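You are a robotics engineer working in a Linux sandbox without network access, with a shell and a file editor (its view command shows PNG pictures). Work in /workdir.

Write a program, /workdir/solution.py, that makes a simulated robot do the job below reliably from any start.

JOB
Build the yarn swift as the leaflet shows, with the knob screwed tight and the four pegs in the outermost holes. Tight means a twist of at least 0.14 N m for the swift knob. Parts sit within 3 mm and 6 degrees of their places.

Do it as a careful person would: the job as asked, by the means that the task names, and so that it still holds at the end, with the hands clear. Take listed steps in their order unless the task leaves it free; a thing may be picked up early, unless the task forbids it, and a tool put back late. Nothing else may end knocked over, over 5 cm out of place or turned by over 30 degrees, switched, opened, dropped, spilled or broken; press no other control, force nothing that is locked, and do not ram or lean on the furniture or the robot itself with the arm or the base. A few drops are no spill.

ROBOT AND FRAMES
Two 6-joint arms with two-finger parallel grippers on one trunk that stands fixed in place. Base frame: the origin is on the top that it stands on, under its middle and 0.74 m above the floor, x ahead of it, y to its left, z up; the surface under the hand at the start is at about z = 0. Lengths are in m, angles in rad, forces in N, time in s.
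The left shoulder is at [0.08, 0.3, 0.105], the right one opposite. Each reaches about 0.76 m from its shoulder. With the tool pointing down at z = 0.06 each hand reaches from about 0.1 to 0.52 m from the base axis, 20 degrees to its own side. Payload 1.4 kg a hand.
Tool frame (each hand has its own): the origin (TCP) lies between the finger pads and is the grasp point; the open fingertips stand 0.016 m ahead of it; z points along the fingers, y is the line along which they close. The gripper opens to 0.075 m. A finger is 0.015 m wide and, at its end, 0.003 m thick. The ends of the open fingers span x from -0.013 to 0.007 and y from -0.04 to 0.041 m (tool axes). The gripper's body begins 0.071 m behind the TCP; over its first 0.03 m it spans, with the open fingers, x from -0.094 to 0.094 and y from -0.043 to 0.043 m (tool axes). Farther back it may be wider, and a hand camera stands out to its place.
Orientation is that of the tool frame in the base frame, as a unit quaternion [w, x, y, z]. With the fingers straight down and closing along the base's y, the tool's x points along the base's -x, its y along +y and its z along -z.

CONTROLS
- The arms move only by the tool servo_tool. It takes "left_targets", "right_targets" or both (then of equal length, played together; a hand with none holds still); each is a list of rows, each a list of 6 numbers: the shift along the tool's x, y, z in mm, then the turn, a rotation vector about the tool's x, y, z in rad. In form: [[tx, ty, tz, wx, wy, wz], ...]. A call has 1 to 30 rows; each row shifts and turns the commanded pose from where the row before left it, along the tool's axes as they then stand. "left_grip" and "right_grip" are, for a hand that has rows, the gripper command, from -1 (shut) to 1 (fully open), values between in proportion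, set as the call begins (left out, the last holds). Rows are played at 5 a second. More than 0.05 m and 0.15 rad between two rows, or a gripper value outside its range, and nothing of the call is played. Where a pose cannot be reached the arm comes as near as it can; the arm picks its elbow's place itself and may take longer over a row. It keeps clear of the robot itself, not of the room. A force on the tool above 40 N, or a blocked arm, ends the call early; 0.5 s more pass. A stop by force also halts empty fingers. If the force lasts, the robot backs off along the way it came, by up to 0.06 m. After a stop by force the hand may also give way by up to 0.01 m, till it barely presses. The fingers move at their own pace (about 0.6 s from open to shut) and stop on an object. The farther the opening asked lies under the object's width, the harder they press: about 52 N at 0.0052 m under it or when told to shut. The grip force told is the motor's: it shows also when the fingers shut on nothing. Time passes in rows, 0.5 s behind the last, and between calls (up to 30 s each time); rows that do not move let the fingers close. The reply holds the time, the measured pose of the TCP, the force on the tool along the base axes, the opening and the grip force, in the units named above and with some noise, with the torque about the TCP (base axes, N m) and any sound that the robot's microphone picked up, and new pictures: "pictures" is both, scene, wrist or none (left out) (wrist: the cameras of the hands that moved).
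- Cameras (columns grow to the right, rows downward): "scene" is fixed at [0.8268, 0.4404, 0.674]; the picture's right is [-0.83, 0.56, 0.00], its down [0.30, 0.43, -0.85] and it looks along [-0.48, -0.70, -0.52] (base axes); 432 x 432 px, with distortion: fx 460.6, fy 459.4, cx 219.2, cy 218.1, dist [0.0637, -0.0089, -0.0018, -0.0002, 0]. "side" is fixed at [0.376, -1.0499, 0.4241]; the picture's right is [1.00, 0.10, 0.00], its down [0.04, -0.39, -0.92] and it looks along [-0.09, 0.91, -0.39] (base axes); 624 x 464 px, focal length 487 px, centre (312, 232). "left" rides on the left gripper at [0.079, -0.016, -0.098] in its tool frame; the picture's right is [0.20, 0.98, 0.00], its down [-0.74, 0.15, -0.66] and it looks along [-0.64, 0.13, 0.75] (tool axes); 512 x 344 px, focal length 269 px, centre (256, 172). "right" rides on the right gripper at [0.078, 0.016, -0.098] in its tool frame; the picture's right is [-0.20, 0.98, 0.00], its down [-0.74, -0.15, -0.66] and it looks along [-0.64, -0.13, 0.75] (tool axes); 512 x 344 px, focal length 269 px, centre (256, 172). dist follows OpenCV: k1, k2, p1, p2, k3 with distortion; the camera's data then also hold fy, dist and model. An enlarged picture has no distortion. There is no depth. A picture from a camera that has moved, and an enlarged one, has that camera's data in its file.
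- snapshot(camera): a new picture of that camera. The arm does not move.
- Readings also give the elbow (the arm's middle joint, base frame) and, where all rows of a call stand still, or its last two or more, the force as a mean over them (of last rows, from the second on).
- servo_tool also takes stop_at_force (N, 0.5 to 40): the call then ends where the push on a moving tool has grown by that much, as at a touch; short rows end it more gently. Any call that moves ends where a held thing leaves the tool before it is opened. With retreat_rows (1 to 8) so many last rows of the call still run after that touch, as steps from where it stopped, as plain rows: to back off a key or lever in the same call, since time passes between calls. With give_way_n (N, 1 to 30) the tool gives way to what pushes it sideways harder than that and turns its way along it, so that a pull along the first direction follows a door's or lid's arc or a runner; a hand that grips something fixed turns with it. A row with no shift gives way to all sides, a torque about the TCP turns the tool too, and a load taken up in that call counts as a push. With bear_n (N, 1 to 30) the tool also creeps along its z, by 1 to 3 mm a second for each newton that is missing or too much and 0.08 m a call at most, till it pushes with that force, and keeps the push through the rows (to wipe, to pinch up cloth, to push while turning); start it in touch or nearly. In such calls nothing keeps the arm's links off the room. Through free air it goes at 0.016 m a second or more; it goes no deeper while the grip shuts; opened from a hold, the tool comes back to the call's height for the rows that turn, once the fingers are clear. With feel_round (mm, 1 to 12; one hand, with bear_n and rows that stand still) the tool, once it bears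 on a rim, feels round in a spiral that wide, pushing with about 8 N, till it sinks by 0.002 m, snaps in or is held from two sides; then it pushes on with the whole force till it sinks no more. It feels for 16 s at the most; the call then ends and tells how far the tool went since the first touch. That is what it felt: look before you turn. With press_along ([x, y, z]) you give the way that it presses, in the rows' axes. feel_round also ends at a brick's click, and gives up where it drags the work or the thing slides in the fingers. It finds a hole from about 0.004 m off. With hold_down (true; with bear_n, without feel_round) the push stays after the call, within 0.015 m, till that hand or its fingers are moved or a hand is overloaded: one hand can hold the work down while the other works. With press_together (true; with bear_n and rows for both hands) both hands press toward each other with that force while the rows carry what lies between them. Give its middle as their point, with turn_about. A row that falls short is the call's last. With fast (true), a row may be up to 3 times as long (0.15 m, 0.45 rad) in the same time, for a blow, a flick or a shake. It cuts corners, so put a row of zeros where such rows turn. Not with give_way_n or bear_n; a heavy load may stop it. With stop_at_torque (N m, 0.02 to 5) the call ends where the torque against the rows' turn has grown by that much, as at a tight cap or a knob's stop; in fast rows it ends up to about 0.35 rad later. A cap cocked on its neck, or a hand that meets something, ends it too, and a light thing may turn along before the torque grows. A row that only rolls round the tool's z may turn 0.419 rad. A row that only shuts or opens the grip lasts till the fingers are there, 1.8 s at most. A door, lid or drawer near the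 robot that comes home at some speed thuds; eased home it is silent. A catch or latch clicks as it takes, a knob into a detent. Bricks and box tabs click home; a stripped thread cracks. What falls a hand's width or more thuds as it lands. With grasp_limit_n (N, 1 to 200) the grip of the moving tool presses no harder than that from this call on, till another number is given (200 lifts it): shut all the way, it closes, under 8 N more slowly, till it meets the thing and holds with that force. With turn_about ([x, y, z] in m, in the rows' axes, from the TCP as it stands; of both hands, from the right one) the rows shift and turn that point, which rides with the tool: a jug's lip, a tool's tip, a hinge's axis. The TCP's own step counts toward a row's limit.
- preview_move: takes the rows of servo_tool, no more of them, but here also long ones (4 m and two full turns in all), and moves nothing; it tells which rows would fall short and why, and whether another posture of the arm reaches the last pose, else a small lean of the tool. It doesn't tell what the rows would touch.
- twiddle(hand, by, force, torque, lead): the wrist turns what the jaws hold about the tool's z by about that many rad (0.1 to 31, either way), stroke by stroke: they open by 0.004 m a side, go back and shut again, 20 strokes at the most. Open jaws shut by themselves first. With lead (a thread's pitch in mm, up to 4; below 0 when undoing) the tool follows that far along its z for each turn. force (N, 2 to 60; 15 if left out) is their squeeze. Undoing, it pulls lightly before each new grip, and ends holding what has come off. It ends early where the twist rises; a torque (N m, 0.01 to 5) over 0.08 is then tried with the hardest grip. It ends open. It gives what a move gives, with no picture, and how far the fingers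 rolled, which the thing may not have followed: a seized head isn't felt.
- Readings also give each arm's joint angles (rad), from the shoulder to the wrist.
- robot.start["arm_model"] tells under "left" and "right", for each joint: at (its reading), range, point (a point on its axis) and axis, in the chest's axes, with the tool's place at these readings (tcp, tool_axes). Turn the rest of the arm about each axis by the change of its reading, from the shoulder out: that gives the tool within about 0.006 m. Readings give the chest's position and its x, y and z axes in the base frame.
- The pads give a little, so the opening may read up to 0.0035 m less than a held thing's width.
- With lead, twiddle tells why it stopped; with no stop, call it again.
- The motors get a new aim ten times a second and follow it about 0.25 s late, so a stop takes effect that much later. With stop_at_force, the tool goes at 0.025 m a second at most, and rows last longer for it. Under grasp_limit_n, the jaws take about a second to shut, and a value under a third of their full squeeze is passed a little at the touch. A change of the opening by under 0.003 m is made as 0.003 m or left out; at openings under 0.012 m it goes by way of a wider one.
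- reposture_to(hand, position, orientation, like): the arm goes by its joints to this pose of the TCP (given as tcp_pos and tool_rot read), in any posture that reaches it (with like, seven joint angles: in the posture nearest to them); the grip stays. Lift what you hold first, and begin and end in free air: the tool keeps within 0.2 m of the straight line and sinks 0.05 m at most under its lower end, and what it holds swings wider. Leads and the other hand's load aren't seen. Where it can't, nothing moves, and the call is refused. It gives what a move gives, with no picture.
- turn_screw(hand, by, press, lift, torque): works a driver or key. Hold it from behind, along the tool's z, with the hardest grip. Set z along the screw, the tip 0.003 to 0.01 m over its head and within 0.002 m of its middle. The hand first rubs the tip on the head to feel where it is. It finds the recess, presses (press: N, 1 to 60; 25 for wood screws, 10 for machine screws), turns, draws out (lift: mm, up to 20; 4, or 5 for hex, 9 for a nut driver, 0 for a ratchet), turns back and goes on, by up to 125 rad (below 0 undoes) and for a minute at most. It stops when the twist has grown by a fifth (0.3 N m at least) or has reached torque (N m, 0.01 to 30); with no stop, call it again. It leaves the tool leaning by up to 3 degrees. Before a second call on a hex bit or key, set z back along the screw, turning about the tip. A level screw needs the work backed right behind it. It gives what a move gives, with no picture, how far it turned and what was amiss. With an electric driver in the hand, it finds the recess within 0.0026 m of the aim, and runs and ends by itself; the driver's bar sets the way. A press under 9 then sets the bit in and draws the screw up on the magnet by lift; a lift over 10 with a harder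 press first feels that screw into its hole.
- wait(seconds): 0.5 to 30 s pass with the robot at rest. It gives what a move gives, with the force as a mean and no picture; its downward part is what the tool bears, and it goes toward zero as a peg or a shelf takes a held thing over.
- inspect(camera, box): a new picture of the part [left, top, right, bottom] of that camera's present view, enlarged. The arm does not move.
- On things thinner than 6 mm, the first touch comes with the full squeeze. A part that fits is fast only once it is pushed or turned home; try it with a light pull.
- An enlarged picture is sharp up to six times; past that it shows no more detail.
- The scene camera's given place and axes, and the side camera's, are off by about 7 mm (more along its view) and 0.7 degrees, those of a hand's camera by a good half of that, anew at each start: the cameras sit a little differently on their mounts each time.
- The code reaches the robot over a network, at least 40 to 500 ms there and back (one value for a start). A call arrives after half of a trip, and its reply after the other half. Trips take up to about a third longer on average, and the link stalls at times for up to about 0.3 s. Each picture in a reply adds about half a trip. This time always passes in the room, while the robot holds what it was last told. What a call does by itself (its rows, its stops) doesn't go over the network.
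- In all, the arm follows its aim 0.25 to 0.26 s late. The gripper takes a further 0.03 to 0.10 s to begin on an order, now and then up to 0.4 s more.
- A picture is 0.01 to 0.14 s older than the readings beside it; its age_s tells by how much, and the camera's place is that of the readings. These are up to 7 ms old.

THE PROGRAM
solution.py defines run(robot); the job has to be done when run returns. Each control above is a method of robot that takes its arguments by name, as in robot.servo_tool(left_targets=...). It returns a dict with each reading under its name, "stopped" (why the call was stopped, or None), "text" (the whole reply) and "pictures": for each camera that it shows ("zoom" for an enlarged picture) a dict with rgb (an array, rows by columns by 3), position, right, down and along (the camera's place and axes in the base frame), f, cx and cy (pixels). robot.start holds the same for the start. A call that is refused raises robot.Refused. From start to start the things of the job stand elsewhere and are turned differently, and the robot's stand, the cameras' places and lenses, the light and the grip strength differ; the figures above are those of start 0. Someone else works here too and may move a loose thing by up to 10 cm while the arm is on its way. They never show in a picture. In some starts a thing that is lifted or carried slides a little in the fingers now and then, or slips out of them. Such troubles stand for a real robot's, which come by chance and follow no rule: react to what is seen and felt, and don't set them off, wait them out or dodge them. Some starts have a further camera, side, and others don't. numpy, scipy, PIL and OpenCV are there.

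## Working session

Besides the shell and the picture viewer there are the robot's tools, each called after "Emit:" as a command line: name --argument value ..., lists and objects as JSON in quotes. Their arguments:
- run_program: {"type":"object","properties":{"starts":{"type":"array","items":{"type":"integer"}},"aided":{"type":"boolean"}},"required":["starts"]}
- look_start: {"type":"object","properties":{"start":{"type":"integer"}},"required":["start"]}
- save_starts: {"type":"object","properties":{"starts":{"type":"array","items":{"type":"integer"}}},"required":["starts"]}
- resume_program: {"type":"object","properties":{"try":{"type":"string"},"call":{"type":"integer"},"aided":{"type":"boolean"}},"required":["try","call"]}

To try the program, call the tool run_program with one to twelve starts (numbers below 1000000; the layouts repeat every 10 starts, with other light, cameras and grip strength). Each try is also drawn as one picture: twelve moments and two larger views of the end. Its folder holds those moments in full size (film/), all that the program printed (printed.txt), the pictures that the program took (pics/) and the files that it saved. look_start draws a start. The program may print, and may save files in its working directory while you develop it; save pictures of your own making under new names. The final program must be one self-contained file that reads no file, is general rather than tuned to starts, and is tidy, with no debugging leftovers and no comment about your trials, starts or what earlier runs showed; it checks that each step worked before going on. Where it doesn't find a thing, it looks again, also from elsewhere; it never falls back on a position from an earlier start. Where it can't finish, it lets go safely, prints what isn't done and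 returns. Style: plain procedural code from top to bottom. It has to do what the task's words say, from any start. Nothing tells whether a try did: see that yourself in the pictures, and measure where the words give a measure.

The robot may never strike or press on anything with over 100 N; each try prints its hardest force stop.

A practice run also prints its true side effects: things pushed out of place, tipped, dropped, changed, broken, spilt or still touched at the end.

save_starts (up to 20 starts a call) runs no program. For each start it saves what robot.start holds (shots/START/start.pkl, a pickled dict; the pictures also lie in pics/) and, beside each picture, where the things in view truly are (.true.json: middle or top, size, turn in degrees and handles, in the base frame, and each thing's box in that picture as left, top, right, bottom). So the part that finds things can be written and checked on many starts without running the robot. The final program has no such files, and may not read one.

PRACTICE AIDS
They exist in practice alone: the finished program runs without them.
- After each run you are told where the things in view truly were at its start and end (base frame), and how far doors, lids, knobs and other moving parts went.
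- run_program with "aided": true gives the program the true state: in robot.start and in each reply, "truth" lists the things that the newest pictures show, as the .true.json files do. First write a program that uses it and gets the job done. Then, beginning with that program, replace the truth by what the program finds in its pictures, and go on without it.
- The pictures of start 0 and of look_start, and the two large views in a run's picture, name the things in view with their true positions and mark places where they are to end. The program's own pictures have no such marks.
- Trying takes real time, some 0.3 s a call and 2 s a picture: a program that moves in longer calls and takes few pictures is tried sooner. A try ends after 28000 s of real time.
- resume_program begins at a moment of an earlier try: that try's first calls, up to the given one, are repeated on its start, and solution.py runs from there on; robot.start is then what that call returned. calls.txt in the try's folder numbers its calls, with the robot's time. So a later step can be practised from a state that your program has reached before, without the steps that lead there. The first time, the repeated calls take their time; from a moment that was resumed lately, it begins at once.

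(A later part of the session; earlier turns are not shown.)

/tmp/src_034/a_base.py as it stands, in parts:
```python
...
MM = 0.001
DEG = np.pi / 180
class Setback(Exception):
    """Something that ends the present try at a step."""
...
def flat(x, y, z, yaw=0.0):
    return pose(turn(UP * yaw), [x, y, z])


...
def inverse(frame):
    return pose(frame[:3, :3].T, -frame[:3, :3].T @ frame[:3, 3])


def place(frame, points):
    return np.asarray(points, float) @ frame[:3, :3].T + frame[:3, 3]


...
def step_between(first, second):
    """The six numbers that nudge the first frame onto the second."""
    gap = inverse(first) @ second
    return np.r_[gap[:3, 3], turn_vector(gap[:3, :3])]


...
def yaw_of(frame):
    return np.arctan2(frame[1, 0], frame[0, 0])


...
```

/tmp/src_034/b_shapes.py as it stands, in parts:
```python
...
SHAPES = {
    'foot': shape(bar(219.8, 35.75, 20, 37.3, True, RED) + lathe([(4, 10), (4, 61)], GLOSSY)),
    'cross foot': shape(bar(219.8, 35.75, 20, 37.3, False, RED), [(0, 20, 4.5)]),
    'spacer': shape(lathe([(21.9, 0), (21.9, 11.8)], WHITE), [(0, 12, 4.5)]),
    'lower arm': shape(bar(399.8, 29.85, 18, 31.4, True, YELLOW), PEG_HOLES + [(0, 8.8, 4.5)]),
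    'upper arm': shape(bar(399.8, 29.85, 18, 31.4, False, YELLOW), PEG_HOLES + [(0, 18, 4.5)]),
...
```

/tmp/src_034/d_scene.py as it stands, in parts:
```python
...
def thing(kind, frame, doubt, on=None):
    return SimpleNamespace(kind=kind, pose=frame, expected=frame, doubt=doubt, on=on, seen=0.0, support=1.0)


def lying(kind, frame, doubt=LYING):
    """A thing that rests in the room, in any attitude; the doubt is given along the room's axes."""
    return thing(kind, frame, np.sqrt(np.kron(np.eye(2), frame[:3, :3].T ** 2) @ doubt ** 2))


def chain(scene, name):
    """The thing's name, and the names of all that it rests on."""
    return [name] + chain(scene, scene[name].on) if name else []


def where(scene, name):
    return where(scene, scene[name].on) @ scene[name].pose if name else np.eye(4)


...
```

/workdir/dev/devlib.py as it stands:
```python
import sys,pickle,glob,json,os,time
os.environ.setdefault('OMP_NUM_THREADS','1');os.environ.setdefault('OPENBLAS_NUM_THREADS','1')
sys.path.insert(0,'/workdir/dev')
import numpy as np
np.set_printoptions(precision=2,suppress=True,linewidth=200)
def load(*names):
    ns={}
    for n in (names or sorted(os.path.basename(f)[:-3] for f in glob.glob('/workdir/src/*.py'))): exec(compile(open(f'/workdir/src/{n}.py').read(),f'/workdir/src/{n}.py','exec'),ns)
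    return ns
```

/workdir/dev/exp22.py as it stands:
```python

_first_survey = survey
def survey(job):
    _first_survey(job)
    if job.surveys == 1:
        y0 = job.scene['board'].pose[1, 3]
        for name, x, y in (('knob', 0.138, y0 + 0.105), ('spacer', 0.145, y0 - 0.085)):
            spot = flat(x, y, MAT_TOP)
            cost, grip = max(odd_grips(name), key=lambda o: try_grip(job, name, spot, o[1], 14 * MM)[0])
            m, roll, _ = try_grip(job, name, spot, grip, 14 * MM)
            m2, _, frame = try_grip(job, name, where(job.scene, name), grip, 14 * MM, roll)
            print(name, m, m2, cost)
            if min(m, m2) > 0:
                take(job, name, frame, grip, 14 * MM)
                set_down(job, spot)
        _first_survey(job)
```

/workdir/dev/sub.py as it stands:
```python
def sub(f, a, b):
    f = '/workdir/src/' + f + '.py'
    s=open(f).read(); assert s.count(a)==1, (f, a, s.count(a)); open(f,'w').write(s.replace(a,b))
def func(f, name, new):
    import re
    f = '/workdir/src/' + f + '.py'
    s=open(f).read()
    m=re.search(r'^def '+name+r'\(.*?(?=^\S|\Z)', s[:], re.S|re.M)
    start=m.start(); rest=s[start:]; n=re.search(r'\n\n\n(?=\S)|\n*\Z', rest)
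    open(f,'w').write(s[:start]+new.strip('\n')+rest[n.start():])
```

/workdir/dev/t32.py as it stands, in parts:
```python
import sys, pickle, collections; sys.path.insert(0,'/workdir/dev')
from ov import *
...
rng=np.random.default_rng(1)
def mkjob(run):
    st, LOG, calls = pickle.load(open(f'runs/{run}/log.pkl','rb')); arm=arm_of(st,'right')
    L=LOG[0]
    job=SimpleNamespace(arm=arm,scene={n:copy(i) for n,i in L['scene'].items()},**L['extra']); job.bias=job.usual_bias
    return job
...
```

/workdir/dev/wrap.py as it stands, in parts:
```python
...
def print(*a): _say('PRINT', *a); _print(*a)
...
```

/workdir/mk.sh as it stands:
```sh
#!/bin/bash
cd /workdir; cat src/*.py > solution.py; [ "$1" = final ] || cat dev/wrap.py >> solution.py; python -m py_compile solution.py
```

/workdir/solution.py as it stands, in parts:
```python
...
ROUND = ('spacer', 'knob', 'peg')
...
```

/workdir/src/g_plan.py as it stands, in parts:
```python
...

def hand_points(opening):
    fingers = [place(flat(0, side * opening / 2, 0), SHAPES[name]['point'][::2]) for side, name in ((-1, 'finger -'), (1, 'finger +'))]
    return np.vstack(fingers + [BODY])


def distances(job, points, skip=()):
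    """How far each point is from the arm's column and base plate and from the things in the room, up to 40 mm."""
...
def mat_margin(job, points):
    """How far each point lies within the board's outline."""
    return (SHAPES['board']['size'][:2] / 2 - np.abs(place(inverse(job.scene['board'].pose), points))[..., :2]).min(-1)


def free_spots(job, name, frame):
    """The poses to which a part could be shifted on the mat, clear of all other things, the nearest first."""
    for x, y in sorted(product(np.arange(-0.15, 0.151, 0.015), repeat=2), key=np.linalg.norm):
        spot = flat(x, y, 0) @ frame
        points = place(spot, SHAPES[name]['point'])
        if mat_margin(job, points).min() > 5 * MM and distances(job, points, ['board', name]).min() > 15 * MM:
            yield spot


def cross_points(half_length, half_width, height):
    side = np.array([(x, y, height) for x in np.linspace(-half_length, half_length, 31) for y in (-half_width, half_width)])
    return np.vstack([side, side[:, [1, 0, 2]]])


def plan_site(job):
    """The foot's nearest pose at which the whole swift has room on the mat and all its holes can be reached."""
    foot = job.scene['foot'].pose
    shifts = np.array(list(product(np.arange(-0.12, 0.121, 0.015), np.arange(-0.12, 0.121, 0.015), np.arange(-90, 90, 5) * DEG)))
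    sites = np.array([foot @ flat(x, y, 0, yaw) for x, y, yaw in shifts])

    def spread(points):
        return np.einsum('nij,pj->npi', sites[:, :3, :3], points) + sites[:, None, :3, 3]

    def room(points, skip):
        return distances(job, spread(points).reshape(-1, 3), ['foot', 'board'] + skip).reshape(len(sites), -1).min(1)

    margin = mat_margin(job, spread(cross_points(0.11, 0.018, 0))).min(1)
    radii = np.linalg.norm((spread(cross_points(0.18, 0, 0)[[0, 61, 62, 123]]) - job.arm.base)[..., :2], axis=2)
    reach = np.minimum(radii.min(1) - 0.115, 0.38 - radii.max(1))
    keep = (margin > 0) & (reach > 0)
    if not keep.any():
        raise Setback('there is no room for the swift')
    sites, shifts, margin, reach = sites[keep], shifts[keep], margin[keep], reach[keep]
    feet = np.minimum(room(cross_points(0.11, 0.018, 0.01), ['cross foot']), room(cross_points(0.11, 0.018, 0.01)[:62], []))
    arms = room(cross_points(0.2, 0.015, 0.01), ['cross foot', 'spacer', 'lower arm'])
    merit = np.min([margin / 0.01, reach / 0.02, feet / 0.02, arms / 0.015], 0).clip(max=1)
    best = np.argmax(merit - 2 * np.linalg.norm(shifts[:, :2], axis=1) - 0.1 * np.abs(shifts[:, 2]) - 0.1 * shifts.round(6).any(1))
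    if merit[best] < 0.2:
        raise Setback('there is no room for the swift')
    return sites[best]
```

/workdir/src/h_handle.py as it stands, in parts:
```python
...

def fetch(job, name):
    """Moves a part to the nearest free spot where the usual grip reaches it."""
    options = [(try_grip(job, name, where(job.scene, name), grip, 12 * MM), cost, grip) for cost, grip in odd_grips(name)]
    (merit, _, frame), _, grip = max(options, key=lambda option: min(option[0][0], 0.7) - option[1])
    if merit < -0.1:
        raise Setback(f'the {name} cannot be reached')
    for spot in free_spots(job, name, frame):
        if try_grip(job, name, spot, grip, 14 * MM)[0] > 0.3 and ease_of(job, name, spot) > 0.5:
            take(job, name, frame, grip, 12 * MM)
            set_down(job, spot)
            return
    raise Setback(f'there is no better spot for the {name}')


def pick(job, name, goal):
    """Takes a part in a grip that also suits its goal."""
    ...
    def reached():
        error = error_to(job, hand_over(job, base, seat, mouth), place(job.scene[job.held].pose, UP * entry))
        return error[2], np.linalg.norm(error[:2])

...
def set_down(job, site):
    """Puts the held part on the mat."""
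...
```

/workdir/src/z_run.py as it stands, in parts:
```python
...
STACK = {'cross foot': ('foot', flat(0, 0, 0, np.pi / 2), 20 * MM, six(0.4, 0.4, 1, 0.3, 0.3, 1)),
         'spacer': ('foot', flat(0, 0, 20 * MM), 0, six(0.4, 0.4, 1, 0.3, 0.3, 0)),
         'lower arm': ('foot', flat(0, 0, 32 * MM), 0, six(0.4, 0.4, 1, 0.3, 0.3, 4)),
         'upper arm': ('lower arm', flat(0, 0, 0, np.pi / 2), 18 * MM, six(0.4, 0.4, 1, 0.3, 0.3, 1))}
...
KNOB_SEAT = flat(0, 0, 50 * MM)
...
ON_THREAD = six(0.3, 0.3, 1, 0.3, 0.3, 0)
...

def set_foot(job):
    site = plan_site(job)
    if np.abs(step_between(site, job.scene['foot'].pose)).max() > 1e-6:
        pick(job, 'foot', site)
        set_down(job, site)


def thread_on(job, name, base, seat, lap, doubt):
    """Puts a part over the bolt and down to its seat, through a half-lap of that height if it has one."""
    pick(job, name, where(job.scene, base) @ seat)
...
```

```bash
cd /workdir && cat > /tmp/e2.py <<'EOF'
import sys; sys.path.insert(0,'/workdir/dev')
from sub import *
sub('g_plan','''    feet = np.minimum(room(cross_points(0.11, 0.018, 0.01), ['cross foot']), room(cross_points(0.11, 0.018, 0.01)[:62], []))
    arms = room(cross_points(0.2, 0.015, 0.01), ['cross foot', 'spacer', 'lower arm'])
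    merit = np.min([margin / 0.01, reach / 0.02, feet / 0.02, arms / 0.015], 0).clip(max=1)
    best = np.argmax(merit - 2 * np.linalg.norm(shifts[:, :2], axis=1) - 0.1 * np.abs(shifts[:, 2]) - 0.1 * shifts.round(6).any(1))
    if merit[best] < 0.2:
        raise Setback('there is no room for the swift')
    return sites[best]
''','''    effort = 2 * np.linalg.norm(shifts[:, :2], axis=1) + 0.1 * np.abs(shifts[:, 2]) + 0.1 * shifts.round(6).any(1)
    under_feet, under_arms = cross_points(0.11, 0.018, 0.01), cross_points(0.2, 0.015, 0.01)
    for cleared in ([], ['spacer', 'knob']):
        feet = np.minimum(room(under_feet, cleared + ['cross foot']), room(under_feet[:len(under_feet) // 2], cleared))
        arms = room(under_arms, cleared + ['cross foot', 'spacer', 'lower arm'])
        merit = np.min([margin / 0.01, reach / 0.02, feet / 0.02, arms / 0.015], 0).clip(max=1)
        best = np.argmax(merit - effort)
        if merit[best] > 0.4:
            return sites[best]
    raise Setback('there is no room for the swift')


def room_from_site(name, frame, site):
    """How far a spacer at that pose keeps from the feet of a swift at the site, or a knob from under its arms."""
    local = np.abs(place(inverse(site) @ frame, SHAPES[name]['point']))[:, :2]
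    return np.maximum(local.min(1) - 0.018, local.max(1) - (0.11 if name == 'spacer' else 0.2)).min()
''')
sub('g_plan','''    """The foot's nearest pose at which the whole swift has room on the mat and all its holes can be reached."""''','''    """The foot's nearest pose at which the whole swift has room on the mat and all its holes can be reached.

    If there is none, the small parts are taken to be cleared away."""''')
sub('h_handle','''def fetch(job, name):
    """Moves a part to the nearest free spot where the usual grip reaches it."""''','''def fetch(job, name, site=None):
    """Moves a part to the nearest free spot where the usual grip reaches it, and off the swift's site if one is given."""''')
sub('h_handle','''    for spot in free_spots(job, name, frame):
''','''    for spot in free_spots(job, name, frame):
        if site is not None and room_from_site(name, spot, site) < 20 * MM:
            continue
''')
func('z_run','set_foot','''def set_foot(job):
    site = plan_site(job)
    for name in ('spacer', 'knob'):
        if room_from_site(name, job.scene[name].pose, site) < 3 * MM:
            fetch(job, name, site)
    if np.abs(step_between(site, job.scene['foot'].pose)).max() > 1e-6:
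        pick(job, 'foot', site)
        set_down(job, site)
''')
EOF
python /tmp/e2.py && ./mk.sh && cat > dev/t36.py <<'EOF'
import sys; sys.path.insert(0,'/workdir/dev')
from t32 import *
import devlib, time
class Done(Exception): pass
def fake_take(job,name,frame,grip,gap): job.held=name; job.last=(grip[0,3],np.degrees(np.arcsin(grip[0,2])))
def fake_down(job,spot): job.scene[job.held]=lying(job.held,spot); job.moves.append((job.held,np.round(job.last,3).tolist(),spot[:2,3].round(3).tolist())); job.held=None
g=fetch.__globals__; g['take']=fake_take; g['set_down']=fake_down
def displaced2(job,name):
    for _ in range(300):
        r=rng.uniform(0.06,0.1); a=rng.uniform(0,2*np.pi); yaw=rng.uniform(-5,5)*DEG
        p=job.scene[name].pose
        fr=flat(p[0,3]+r*np.cos(a),p[1,3]+r*np.sin(a),p[2,3],yaw_of(p)+yaw)
        pts=place(fr,SHAPES[job.scene[name].kind]['point'])
        if mat_margin(job,pts).min()<-0.005: continue
        if distances(job,pts,['board',name]+[n for n in job.scene if name in chain(job.scene,n)]).min()<0.006: continue
        return fr
for run in ('034_start19','034_start17'):
    job0=mkjob(run)
    print('nominal site',plan_site(job0)[:2,3],yaw_of(plan_site(job0))/DEG)
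    for name in ('foot','cross foot','spacer','lower arm','upper arm','knob'):
      for early in (0,1):
        bad=0; nf=0
        for k in range(12):
            job=copy(job0); job.scene={n:copy(i) for n,i in job0.scene.items()}; job.moves=[]
            try:
                if early or name=='foot': job.scene[name]=lying(name,displaced2(job,name)); fr=job.scene[name].pose
                set_foot(job)
                for n,(base,seat,_,doubt) in list(STACK.items())+[('knob',('foot',KNOB_SEAT,0,ON_THREAD))]:
                    if n==name and not early: 
                        fr=displaced2(job,name)
                        if fr is not None: job.scene[name]=lying(name,fr)
                    pick(job,n,where(job.scene,base)@seat); job.held=None
                    job.scene[n]=thing(n,seat,doubt,base)
                nf+=len(job.moves)>1
            except Setback as e:
                bad+=1; print('   ',run,name,early,fr[:2,3],e,job.moves)
        print(run,name,'early' if early else 'late','bad',bad,'fetched',nf,flush=True)
EOF
timeout 570 python dev/t36.py
```

```text
nominal site [ 0.226 -0.322] -49.911520864023245
034_start19 foot late bad 0 fetched 2
    034_start19 foot 1 [ 0.241 -0.45 ] there is no room for the swift []
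034_start19 foot early bad 1 fetched 2
034_start19 cross foot late bad 0 fetched 1
034_start19 cross foot early bad 0 fetched 1
034_start19 spacer late bad 0 fetched 0
034_start19 spacer early bad 0 fetched 0
034_start19 lower arm late bad 0 fetched 2
    034_start19 lower arm 1 [ 0.3   -0.311] there is no room for the swift []
    034_start19 lower arm 1 [ 0.277 -0.351] there is no room for the swift []
    034_start19 lower arm 1 [ 0.274 -0.305] there is no room for the swift []
    034_start19 lower arm 1 [ 0.279 -0.344] there is no room for the swift []
    034_start19 lower arm 1 [ 0.298 -0.358] there is no room for the swift []
    034_start19 lower arm 1 [ 0.285 -0.326] there is no room for the swift []
    034_start19 lower arm 1 [ 0.287 -0.308] there is no room for the swift []
    034_start19 lower arm 1 [ 0.278 -0.355] there is no room for the swift []
    034_start19 lower arm 1 [ 0.287 -0.36 ] there is no room for the swift []
    034_start19 lower arm 1 [ 0.279 -0.315] there is no room for the swift []
    034_start19 lower arm 1 [ 0.28 -0.34] there is no room for the swift []
    034_start19 lower arm 1 [ 0.272 -0.321] there is no room for the swift []
034_start19 lower arm early bad 12 fetched 0
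034_start19 upper arm late bad 0 fetched 0
    034_start19 upper arm 1 [ 0.4   -0.407] there is no better spot for the lower arm [('foot', [0.032, 0.0], [0.226, -0.307])]
    034_start19 upper arm 1 [ 0.397 -0.398] there is no better spot for the lower arm [('foot', [0.032, 0.0], [0.226, -0.307])]
    034_start19 upper arm 1 [ 0.394 -0.406] there is no better spot for the lower arm [('foot', [0.032, 0.0], [0.226, -0.307])]
034_start19 upper arm early bad 3 fetched 0
    034_start19 knob 0 [ 0.144 -0.199] the knob cannot be reached [('foot', [0.032, 0.0], [0.226, -0.322])]
    034_start19 knob 0 [ 0.132 -0.191] the knob cannot be reached [('foot', [0.032, 0.0], [0.226, -0.322])]
    034_start19 knob 0 [ 0.136 -0.207] the knob cannot be reached [('foot', [0.032, 0.0], [0.226, -0.322])]
034_start19 knob late bad 3 fetched 2
034_start19 knob early bad 0 fetched 10
nominal site [ 0.226 -0.302] -45.220457631543574
034_start17 foot late bad 0 fetched 2
034_start17 foot early bad 0 fetched 2
034_start17 cross foot late bad 0 fetched 0
034_start17 cross foot early bad 0 fetched 1
034_start17 spacer late bad 0 fetched 0
034_start17 spacer early bad 0 fetched 5
034_start17 lower arm late bad 0 fetched 1
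    034_start17 lower arm 1 [ 0.289 -0.267] there is no room for the swift []
    034_start17 lower arm 1 [ 0.271 -0.317] there is no room for the swift []
    034_start17 lower arm 1 [ 0.291 -0.267] there is no room for the swift []
    034_start17 lower arm 1 [ 0.3   -0.265] there is no room for the swift []
    034_start17 lower arm 1 [ 0.28  -0.297] there is no room for the swift []
    034_start17 lower arm 1 [ 0.281 -0.253] there is no room for the swift []
    034_start17 lower arm 1 [ 0.296 -0.255] there is no room for the swift []
    034_start17 lower arm 1 [ 0.296 -0.317] there is no room for the swift []
    034_start17 lower arm 1 [ 0.274 -0.306] there is no room for the swift []
    034_start17 lower arm 1 [ 0.305 -0.255] there is no room for the swift []
    034_start17 lower arm 1 [ 0.282 -0.28 ] there is no room for the swift []
    034_start17 lower arm 1 [ 0.27  -0.285] there is no room for the swift []
034_start17 lower arm early bad 12 fetched 0
034_start17 upper arm late bad 0 fetched 0
034_start17 upper arm early bad 0 fetched 0
034_start17 knob late bad 0 fetched 5
034_start17 knob early bad 0 fetched 4
```

```bash
cd /workdir && grep -n "cleared\|def room_from_site" src/g_plan.py && cat > /tmp/e3.py <<'EOF'
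import sys; sys.path.insert(0,'/workdir/dev')
from sub import *
sub('g_plan',"for cleared in ([], ['spacer', 'knob']):","for cleared in ([], CLEARED):")
sub('g_plan',"np.arange(-0.12, 0.121, 0.015), np.arange(-0.12, 0.121, 0.015), np.arange(-90, 90, 5) * DEG","SHIFTS, SHIFTS, np.arange(-90, 90, 5) * DEG")
sub('g_plan',"product(np.arange(-0.15, 0.151, 0.015), repeat=2)","product(SHIFTS, SHIFTS)")
sub('g_plan',"\n\n\ndef hand_points(","\nSHIFTS = np.arange(-10, 11) * 15 * MM\nCLEARED = ['spacer', 'knob', 'lower arm']\n\n\ndef hand_points(")
sub('g_plan',"If there is none, the small parts are taken to be cleared away.","If there is none, the parts that lie nearest are taken to be cleared away.")
sub('g_plan','''"""How far a spacer at that pose keeps from the feet of a swift at the site, or a knob from under its arms."""''','''"""How far a part at that pose keeps from the feet of a swift at the site; the knob, from under its arms."""''')
sub('g_plan',"(0.11 if name == 'spacer' else 0.2)","(0.2 if name == 'knob' else 0.11)")
sub('z_run',"    for name in ('spacer', 'knob'):\n        if room_from_site","    for name in CLEARED:\n        if room_from_site")
EOF
python /tmp/e3.py && ./mk.sh && sed -i "s/for name in ('foot','cross foot','spacer','lower arm','upper arm','knob'):/for name in sys.argv[1].split(','):/" dev/t36.py && timeout 560 python dev/t36.py "foot,lower arm"; cat src/*.py dev/exp22.py dev/wrap.py > solution.py
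```

```text
120:    If there is none, the small parts are taken to be cleared away."""
140:    for cleared in ([], ['spacer', 'knob']):
141:        feet = np.minimum(room(under_feet, cleared + ['cross foot']), room(under_feet[:len(under_feet) // 2], cleared))
142:        arms = room(under_arms, cleared + ['cross foot', 'spacer', 'lower arm'])
150:def room_from_site(name, frame, site):
nominal site [ 0.226 -0.322] -49.911520864023245
034_start19 foot late bad 0 fetched 2
034_start19 foot early bad 0 fetched 2
034_start19 lower arm late bad 0 fetched 1
    034_start19 lower arm 1 [ 0.296 -0.341] there is no better spot for the lower arm []
    034_start19 lower arm 1 [ 0.285 -0.323] there is no better spot for the lower arm []
    034_start19 lower arm 1 [ 0.278 -0.328] there is no better spot for the lower arm []
    034_start19 lower arm 1 [ 0.292 -0.322] there is no better spot for the lower arm []
    034_start19 lower arm 1 [ 0.281 -0.345] there is no better spot for the lower arm []
    034_start19 lower arm 1 [ 0.271 -0.362] there is no better spot for the lower arm []
    034_start19 lower arm 1 [ 0.267 -0.332] there is no better spot for the lower arm []
    034_start19 lower arm 1 [ 0.277 -0.329] there is no better spot for the lower arm []
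    034_start19 lower arm 1 [ 0.268 -0.315] there is no better spot for the lower arm []
    034_start19 lower arm 1 [ 0.294 -0.33 ] there is no better spot for the lower arm []
    034_start19 lower arm 1 [ 0.282 -0.33 ] there is no better spot for the lower arm []
034_start19 lower arm early bad 11 fetched 1
nominal site [ 0.226 -0.302] -45.220457631543574
034_start17 foot late bad 0 fetched 4
034_start17 foot early bad 0 fetched 3
    034_start17 lower arm 0 [ 0.38  -0.344] the lower arm cannot be reached [('foot', [0.032, 0.0], [0.226, -0.302])]
034_start17 lower arm late bad 1 fetched 1
    034_start17 lower arm 1 [ 0.279 -0.296] there is no better spot for the lower arm []
    034_start17 lower arm 1 [ 0.283 -0.272] there is no better spot for the lower arm []
    034_start17 lower arm 1 [ 0.289 -0.307] there is no better spot for the lower arm []
    034_start17 lower arm 1 [ 0.297 -0.273] there is no better spot for the lower arm []
    034_start17 lower arm 1 [ 0.288 -0.286] there is no better spot for the lower arm []
    034_start17 lower arm 1 [ 0.284 -0.306] there is no better spot for the lower arm []
    034_start17 lower arm 1 [ 0.286 -0.299] there is no better spot for the lower arm []
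034_start17 lower arm early bad 7 fetched 5
```

```bash
cd /workdir && cat > /tmp/e4.py <<'EOF'
import sys; sys.path.insert(0,'/workdir/dev')
from sub import *
sub('g_plan',"""    for x, y in sorted(product(SHIFTS, SHIFTS), key=np.linalg.norm):
        spot = flat(x, y, 0) @ frame
""","""    for x, y, yaw in sorted(product(SHIFTS, SHIFTS, (0,) if name in ROUND else (0, -0.06, 0.06)), key=np.linalg.norm):
        spot = flat(x, y, 0) @ frame @ flat(0, 0, 0, yaw)
""")
sub('h_handle',"room_from_site(name, spot, site) < 20 * MM","room_from_site(name, spot, site) < 12 * MM")
EOF
python /tmp/e4.py && ./mk.sh && timeout 400 python dev/t36.py "lower arm" | cut -c1-120 | tail -20; cat src/*.py dev/exp22.py dev/wrap.py > solution.py
```

```text
nominal site [ 0.226 -0.322] -49.911520864023245
034_start19 lower arm late bad 0 fetched 1
    034_start19 lower arm 1 [ 0.297 -0.307] there is no better spot for the lower arm []
    034_start19 lower arm 1 [ 0.284 -0.357] there is no better spot for the lower arm []
    034_start19 lower arm 1 [ 0.28  -0.336] there is no better spot for the lower arm []
    034_start19 lower arm 1 [ 0.287 -0.366] there is no better spot for the lower arm []
    034_start19 lower arm 1 [ 0.287 -0.336] there is no better spot for the lower arm []
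    034_start19 lower arm 1 [ 0.295 -0.315] there is no better spot for the lower arm []
    034_start19 lower arm 1 [ 0.295 -0.306] there is no better spot for the lower arm []
    034_start19 lower arm 1 [ 0.3   -0.313] there is no better spot for the lower arm []
034_start19 lower arm early bad 8 fetched 4
nominal site [ 0.226 -0.302] -45.220457631543574
034_start17 lower arm late bad 0 fetched 1
034_start17 lower arm early bad 0 fetched 12
```

Emit:
run_program --starts '[17,19]' --aided true

```text
start 17: the program ran to its end; ended at 1256 s after 523 calls; force stops 0; side effects: none; picture: runs/036_start17/film.png
truly, at the start (base frame, m): swift foot middle [0.233, -0.3, 0.038], turned 90.0 degrees; cross foot middle [0.258, -0.54, 0.018], turned 180.0 degrees; nylon spacer middle [0.178, -0.465, 0.014], turned -90.0 degrees; swift arm middle [0.363, -0.285, 0.017], turned 90.0 degrees; swift arm middle [0.426, -0.285, 0.017], turned 90.0 degrees; yarn peg middle [0.388, -0.025, 0.056], turned -90.0 degrees; yarn peg middle [0.333, -0.025, 0.056], turned -90.0 degrees; yarn peg middle [0.278, -0.025, 0.056], turned -90.0 degrees; yarn peg middle [0.223, -0.025, 0.056], turned -90.0 degrees; swift knob middle [0.208, -0.125, 0.02], turned -90.0 degrees; swift parts board middle [0.288, -0.3, 0.013], turned 90.0 degrees
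truly, at the end (base frame, m): swift foot middle [0.252, -0.3, 0.038], turned 45.0 degrees; cross foot middle [0.252, -0.3, 0.018], turned 135.0 degrees; nylon spacer middle [0.251, -0.3, 0.034], turned -105.0 degrees; swift arm middle [0.362, -0.278, 0.024], turned 88.0 degrees; swift arm middle [0.426, -0.285, 0.017], turned 90.0 degrees; yarn peg middle [0.388, -0.025, 0.056], turned -90.0 degrees; yarn peg middle [0.333, -0.025, 0.056], turned -90.0 degrees; yarn peg middle [0.278, -0.025, 0.056], turned -90.0 degrees; yarn peg middle [0.223, -0.025, 0.056], turned -90.0 degrees; swift knob middle [0.156, -0.288, 0.02], turned -80.0 degrees; swift parts board middle [0.288, -0.3, 0.013], turned 90.0 degrees; yarn swift leaflet middle [-0.137, -0.278, 0.133], turned 82.0 degrees
knob 1 1 0.10471975511965977
spacer 0.923801668776128 1 0.10471975511965977
the knob is not where it was
there is no clear way
there is no clear way
there is no clear way
there is no clear way
there is no clear way
the lower arm is not where it was
the lower arm is not to be seen
the lower arm is not to be seen
the lower arm is not to be seen
not done: the lower arm is not on the swift; the upper arm is not on the swift; the knob is not on the swift; the peg 1 is not on the swift; the peg 2 is not on the swift; the peg 3 is not on the swift; the peg 4 is not on the swift; the knob is not tight

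start 19: the program ran to its end; ended at 1142 s after 492 calls; force stops 0; side effects: none; picture: runs/036_start19/film.png
truly, at the start (base frame, m): swift foot middle [0.233, -0.35, 0.038], turned 90.0 degrees; cross foot middle [0.258, -0.59, 0.018], turned -180.0 degrees; nylon spacer middle [0.178, -0.515, 0.014], turned -90.0 degrees; swift arm middle [0.363, -0.335, 0.017], turned 90.0 degrees; swift arm middle [0.426, -0.335, 0.017], turned 90.0 degrees; yarn peg middle [0.388, -0.075, 0.056], turned -90.0 degrees; yarn peg middle [0.333, -0.075, 0.056], turned -90.0 degrees; yarn peg middle [0.278, -0.075, 0.056], turned -90.0 degrees; yarn peg middle [0.223, -0.075, 0.056], turned -90.0 degrees; swift knob middle [0.208, -0.175, 0.02], turned -90.0 degrees; swift parts board middle [0.288, -0.35, 0.013], turned 90.0 degrees
truly, at the end (base frame, m): swift foot middle [0.248, -0.305, 0.038], turned -135.0 degrees; cross foot middle [0.248, -0.305, 0.018], turned 135.0 degrees; nylon spacer middle [0.248, -0.305, 0.034], turned -106.0 degrees; swift arm middle [0.248, -0.305, 0.049], turned 45.0 degrees; swift arm middle [0.248, -0.305, 0.049], turned 135.0 degrees; yarn peg middle [0.388, -0.075, 0.056], turned -90.0 degrees; yarn peg middle [0.333, -0.075, 0.056], turned -90.0 degrees; yarn peg middle [0.278, -0.075, 0.056], turned -90.0 degrees; yarn peg middle [0.223, -0.075, 0.056], turned -90.0 degrees; swift knob middle [0.148, -0.32, 0.02], turned -39.0 degrees; swift parts board middle [0.288, -0.35, 0.013], turned 90.0 degrees; yarn swift leaflet middle [-0.139, -0.279, 0.133], turned 88.0 degrees
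knob 0.5035922330834552 1 0.10471975511965977
spacer 1 1 0.10471975511965977
the knob is not where it was
the knob cannot be reached
the knob cannot be reached
the knob cannot be reached
the knob cannot be reached
the knob cannot be reached
the knob cannot be reached
the knob cannot be reached
the knob cannot be reached
not done: the knob is not on the swift; the peg 1 is not on the swift; the peg 2 is not on the swift; the peg 3 is not on the swift; the peg 4 is not on the swift; the knob is not tight
```

```bash
cd /workdir; python dev/sm.py 036 | cut -c1-900; for r in 17 19; do python - <<EOF
import pickle, numpy as np
st,LOG,calls=pickle.load(open('runs/036_start$r/log.pkl','rb'))
last={}
for i,(n,k,r) in enumerate(calls):
    for t in r.get('truth') or []:
        nm=t['name']
        if nm in ('swift knob','nylon spacer'):
            p=np.array(t['centre'])
            if nm in last and np.linalg.norm(p-last[nm])>0.012: print(i+1,n,nm,last[nm],p,'tcp',r['right_tcp_pos'],r['right_width'])
            last[nm]=p
EOF
done; grep -v "weigh" runs/036_start17/log.txt | cut -c1-200 | sed -n 1,60p
```

```text
036_start17 <<PRINT knob 1 1 0.10471975511965977>>; knob#4; <<PRINT spacer 0.923801668776128 1 0.10471975511965977>>; spacer#11; S26s; spacer#18; <<PRINT the knob is not where it was>>; S11s; foot#26; crossf#33 d1 l10; spacer#51 d1 l6; <<PRINT there is no clear way>>; lowera#65; S10s; <<PRINT there is no clear way>>; lowera#72; S10s; <<PRINT there is no clear way>>; lowera#79; S9s; <<PRINT there is no clear way>>; lowera#86; S9s; <<PRINT there is no clear way>>; lowera#93; <<PRINT the lower arm is not where it was>>; S11s; <<PRINT the lower arm is not to be seen>>; S10s; <<PRINT the lower arm is not to be seen>>; S11s; <<PRINT the lower arm is not to be seen>>; <<PRINT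 not done: the lower arm is not on the swift; the upper arm is not on the swift; the knob is not on the s>>; Fmax 26.0 T []
036_start19 <<PRINT knob 0.5035922330834552 1 0.10471975511965977>>; knob#4; <<PRINT spacer 1 1 0.10471975511965977>>; spacer#11; S26s; <<PRINT the knob is not where it was>>; S11s; foot#19; crossf#26 a5 d1 l8; spacer#47 a5 d1 l6; lowera#66 a3 d1 l6; uppera#83 a1 d1 l3; <<PRINT the knob cannot be reached>>; S13s(0.4); <<PRINT the knob cannot be reached>>; S13s(0.5); <<PRINT the knob cannot be reached>>; S12s(0.5); <<PRINT the knob cannot be reached>>; S12s(0.4); <<PRINT the knob cannot be reached>>; S12s(0.4); <<PRINT the knob cannot be reached>>; S12s(0.4); <<PRINT the knob cannot be reached>>; S13s(0.4); <<PRINT the knob cannot be reached>>; <<PRINT not done: the knob is not on the swift; the peg 1 is not on the swift; the peg 2 is not on the swift; th>>; Fmax 9.0 T []
36 servo_tool swift knob [ 0.208 -0.125  0.02 ] [ 0.208 -0.125  0.038] tcp [0.2135, -0.1238, 0.0493] 0.0299
38 servo_tool swift knob [ 0.209 -0.125  0.038] [ 0.149 -0.195  0.033] tcp [0.1543, -0.1932, 0.043] 0.0299
40 servo_tool swift knob [ 0.149 -0.195  0.033] [ 0.144 -0.196  0.022] tcp [0.1482, -0.1933, 0.0324] 0.0299
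56 servo_tool nylon spacer [ 0.178 -0.464  0.014] [ 0.178 -0.465  0.034] tcp [0.1816, -0.4684, 0.0476] 0.0426
58 servo_tool nylon spacer [ 0.178 -0.465  0.034] [ 0.154 -0.392  0.028] tcp [0.1531, -0.4046, 0.0398] 0.0426
100 servo_tool nylon spacer [ 0.151 -0.386  0.014] [ 0.151 -0.387  0.035] tcp [0.1508, -0.3988, 0.0458] 0.0426
102 servo_tool nylon spacer [ 0.152 -0.387  0.035] [ 0.152 -0.436  0.028] tcp [0.1479, -0.4496, 0.039] 0.0426
113 servo_tool swift knob [ 0.145 -0.196  0.02 ] [ 0.156 -0.288  0.02 ] tcp [0.1448, -0.1835, 0.0626] 0.0438
213 servo_tool nylon spacer [ 0.151 -0.431  0.014] [ 0.15  -0.429  0.035] tcp [0.147, -0.4395, 0.0491] 0.0418
215 servo_tool nylon spacer [ 0.15  -0.429  0.035] [ 0.28  -0.328  0.092] tcp [0.2829, -0.3303, 0.1051] 0.0418
216 servo_tool nylon spacer [ 0.28  -0.328  0.092] [ 0.253 -0.303  0.089] tcp [0.2551, -0.3044, 0.1021] 0.0418
38 servo_tool swift knob [ 0.208 -0.175  0.02 ] [ 0.207 -0.176  0.04 ] tcp [0.2131, -0.1768, 0.0497] 0.0298
40 servo_tool swift knob [ 0.207 -0.176  0.04 ] [ 0.148 -0.242  0.032] tcp [0.1511, -0.2374, 0.0414] 0.0298
42 servo_tool swift knob [ 0.147 -0.242  0.032] [ 0.145 -0.244  0.02 ] tcp [0.148, -0.2386, 0.0296] 0.0298
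58 servo_tool nylon spacer [ 0.178 -0.515  0.014] [ 0.178 -0.515  0.033] tcp [0.1824, -0.5178, 0.0493] 0.0427
60 servo_tool nylon spacer [ 0.178 -0.515  0.033] [ 0.152 -0.44   0.024] tcp [0.1511, -0.4506, 0.0389] 0.0427
96 servo_tool swift knob [ 0.144 -0.245  0.02 ] [ 0.148 -0.32   0.02 ] tcp [0.1483, -0.2363, 0.0632] 0.0437
206 servo_tool nylon spacer [ 0.151 -0.436  0.014] [ 0.151 -0.437  0.035] tcp [0.1497, -0.4407, 0.0488] 0.0426
208 servo_tool nylon spacer [ 0.151 -0.437  0.035] [ 0.265 -0.32   0.091] tcp [0.2655, -0.3196, 0.1021] 0.0426
209 servo_tool nylon spacer [ 0.265 -0.32   0.091] [ 0.249 -0.307  0.088] tcp [0.2494, -0.3059, 0.0997] 0.0426
SURVEY c 25 bias [  0. -17.  25.  13.  -2. -58.]
PRINT knob 1 1 0.10471975511965977
#0 c29 reach_round<take<survey [None] w46.1 F[-4. -4.  0.] g[ 12.51   1.9  -30.93  -0.22  -0.39  -0.08]  
#1 c32 reach_round<take<survey [None] w46.1 F[-4. -2.  0.] g[  9.31   0.35 -16.65  -0.12  -0.26   0.04]  {'foot': (28, 0.58)}
#2 c35 take<survey<survey [None] w29.9 F[-2. -0.  3.] g[ 0.54 -0.02  0.42 -0.06  0.18  0.01]  {'foot': (14, 0.49)}
#3 c37 take<survey<survey [knob] w29.9 F[-0. -0. -3.] g[ 0.3  -0.11  0.53 -0.14  0.89 -0.04]  {'foot': (34, 0.58)}
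#4 c39 carry_to<set_down<survey [knob] w29.9 F[-0.  1.  2.] [ 4.6   0.64 14.21  0.18  0.4  -0.11]  
#5 c42 set_down<survey<survey [knob] w29.9 F[ 0. -1.  4.]   
#6 c45 let_go<set_down<survey [None] w43.8 F[ 0. -0. -3.]   {'foot': (50, 0.45)}
PRINT spacer 0.923801668776128 1 0.10471975511965977
#7 c50 reach_round<take<survey [None] w57.7 F[1. 1. 1.] g[ 10.44  -0.37 -22.95  -0.3   -0.66   0.01]  
#8 c52 reach_round<take<survey [None] w57.7 F[-1. -0.  2.] g[  5.66   0.88 -10.45  -0.15  -0.17  -0.04]  
#9 c55 take<survey<survey [None] w42.6 F[-2.  1.  2.] g[ 0.58  0.08 -0.5  -0.25  0.16  0.03]  
#10 c57 take<survey<survey [spacer] w42.6 F[ 1.  0. -3.] g[ 0.68  0.06 -0.71 -0.27  0.21  0.02]  
#11 c59 carry_to<set_down<survey [spacer] w42.6 F[ 2. -4. -0.] [ 4.85  0.55 14.07  0.31 -0.06 -0.04]  
#12 c62 set_down<survey<survey [spacer] w42.6 F[0. 0. 4.]   
#13 c65 let_go<set_down<survey [None] w56.8 F[ 2.  0. -3.]   
SURVEY c 90 bias [  0. -17.  22.  16.  -2. -53.]
SURVEYED 26s [('board', None), ('lower arm', None), ('upper arm', None), ('foot', None), ('cross foot', None), ('rack', None), ('knob', None), ('spacer', None), ('peg 1', 'rack'), ('peg 2', 'rack'), (
#14 c94 reach_round<take<fetch [None] w55.7 F[1. 1. 1.] g[  9.98  -0.16 -24.08  -0.28   0.03  -0.42]  
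#15 c96 reach_round<take<fetch [None] w55.7 F[-0. -0.  2.] g[ 6.16 -0.58 -9.16 -0.08  0.59  0.14]  
#16 c99 take<fetch<set_foot [None] w42.6 F[-0. -1.  2.] g[ 0.42  0.04  0.58  0.28  0.39 -0.11]  
#17 c101 take<fetch<set_foot [spacer] w42.6 F[-1.  1. -3.] g[ 0.42  0.08  0.33  0.24  0.44 -0.14]  
#18 c103 carry_to<set_down<fetch [spacer] w42.6 F[-1.  4. -0.] [ 3.91  0.48 14.87  0.27  0.04  0.27]  
#19 c106 set_down<fetch<set_foot [spacer] w42.6 F[-2.  0.  7.]   
#20 c109 let_go<set_down<fetch [None] w56.8 F[-1. -1. -3.]   
#21 c114 reach_round<take<fetch [None] w43.8 F[3. 3. 0.] g[  9.16  -1.87 -31.93  -0.19   0.3   -0.05]  {'foot': (96, 0.31), 'knob': (296, 0.01)}
PRINT the knob is not where it was
SURVEY c 141 bias [ -0. -17.  20.  19.  -4. -56.]
SURVEYED 11s [('board', None), ('lower arm', None), ('upper arm', None), ('foot', None), ('cross foot', None), ('rack', None), ('knob', None), ('spacer', None), ('peg 1', 'rack'), ('peg 2', 'rack'), (
#22 c146 reach_round<take<pick [None] w55.7 F[4. 1. 0.] g[ -0.75  -0.98 -36.31   0.72   0.28  -0.01]  
#23 c148 reach_round<take<pick [None] w55.7 F[-1.  2.  2.] g[ -0.62   0.2  -18.91   0.21  -0.11   0.09]  
#24 c151 take<pick<set_foot [None] w35.7 F[0. 1. 4.] g[ 0.41  0.02 -0.06 -0.18 -0.04  0.36]  
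#25 c153 take<pick<set_foot [foot] w35.7 F[-1.  2. -3.] g[ 0.19 -0.05  0.12 -0.26 -0.06  0.35]  
#26 c155 carry_to<set_down<set_foot [foot] w35.7 F[0. 1. 2.] [ 2.89 -0.48 14.97 -0.36 -0.12 -0.28]  
#27 c158 set_down<set_foot<build [foot] w35.7 F[0. 2. 3.]   
#28 c161 let_go<set_down<set_foot [None] w49.6 F[ 1.  0. -3.]   
#29 c165 reach_round<take<pick [None] w55.7 F[-0.  0.  2.] g[  0.7   -3.49 -33.75   0.21  -0.46   0.09]  
#30 c167 reach_round<take<pick [None] w55.7 F[-0. -0.  2.] g[ -1.05  -0.87 -19.    -0.02  -0.26   0.01]  
#31 c170 take<pick<thread_on [None] w35.7 F[-1.  0.  3.] g[-0.11 -0.07 -0.27  0.07 -0.32  0.02]  
#32 c172 take<pick<thread_on [cross foot] w35.7 F[-1. -0. -4.] g[-0.33 -0.21  0.1   0.01 -0.51 -0.04]  
#33 c174 carry_to<thread_on<build [cross foot] w35.4 F[ 0. -1.  1.] [ 1.54  1.35 71.49  0.65 -1.15 -0.02]  
#34 c176 push_in<thread_on<build [cross foot] w35.4 F[1. 2. 1.] [ 0.21  0.48 53.75  0.12 -0.29  0.02]  
#35 c178 dip_into<push_in<thread_on [cross foot] w35.4 F[-0.  1.  0.] [-1.13 -0.6  46.16 -1.01  1.96  0.  ]  
#36 c180 lower<thread_on<build [cross foot] w35.4 F[ 4. -2.  0.] [-0.03 -0.55 45.78 -0.28  0.18  0.04] try0 
#37 c182 lower<thread_on<build [cross foot] w35.4 F[ 2. -1.  6.] [-0.48 -0.47 42.83 -0.17  0.17  0.02] try0 
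#38 c184 lower<thread_on<build [cross foot] w35.4 F[ 1. -1. -2.] [-0.45 -0.36 44.29  0.06 -0.1  -0.  ] try1 
#39 c186 lower<thread_on<build [cross foot] w35.4 F[ 0. -1.  2.] [ 0.06 -0.02 37.63 -0.15  0.41 -0.15] try1 
#40 c188 lower<thread_on<build [cross foot] w35.4 F[-1. -1.  1.] [-0.39 -0.21 30.56 -0.12 -0.13  0.02] try0 
#41 c190 lower<thread_on<build [cross foot] w35.4 F[-0.  1.  1.] [ 0.   -0.13 23.91 -0.32  0.34 -0.02] try0 
#42 c192 lower<thread_on<build [cross foot] w35.4 F[-1.  1.  2.] [-0.71 -0.23 17.54 -0.28  0.26  0.03] try0 
#43 c194 lower<thread_on<build [cross foot] w35.4 F[-0.  2.  1.] [-0.63 -0.22  9.41  0.21  0.38 -0.16] try0 {'cross foot': (63, 0.53)}
#44 c196 lower<thread_on<build [cross foot] w35.4 F[-0. -1.  2.] [-0.54 -0.22  2.66 -0.08  0.32 -0.1 ] try0 
#45 c198 lower<thread_on<build [cross foot] w35.4 F[ 0. -1.  4.] [-0.52 -0.14  1.51 -0.09  0.16  0.03] try0 
#46 c201 let_go<thread_on<build [None] w49.6 F[ 0. -1. -3.]   
#47 c206 reach_round<take<pick [None] w63.5 F[-0.  0.  3.] g[ -1.78   0.76 -27.16   0.79   0.91   0.07]  
#48 c208 reach_round<take<pick [None] w63.5 F[ 0. -2.  2.] g[  0.73  -0.54 -14.2   -0.35   0.4   -0.26]  
#49 c212 take<pick<thread_on [None] w41.8 F[-1. -2.  0.] g[ 0.14 -0.07 -0.48 -0.39 -0.02 -0.18]  
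#50 c214 take<pick<thread_on [spacer] w41.8 F[-0.  0. -3.] g[ 0.09 -0.08 -0.46 -0.39 -0.04 -0.19]  
#51 c217 carry_to<thread_on<build [spacer] w41.8 F[ 3. -2.  1.] [ 2.36  2.11 54.9   0.45  0.53  0.19]  
```

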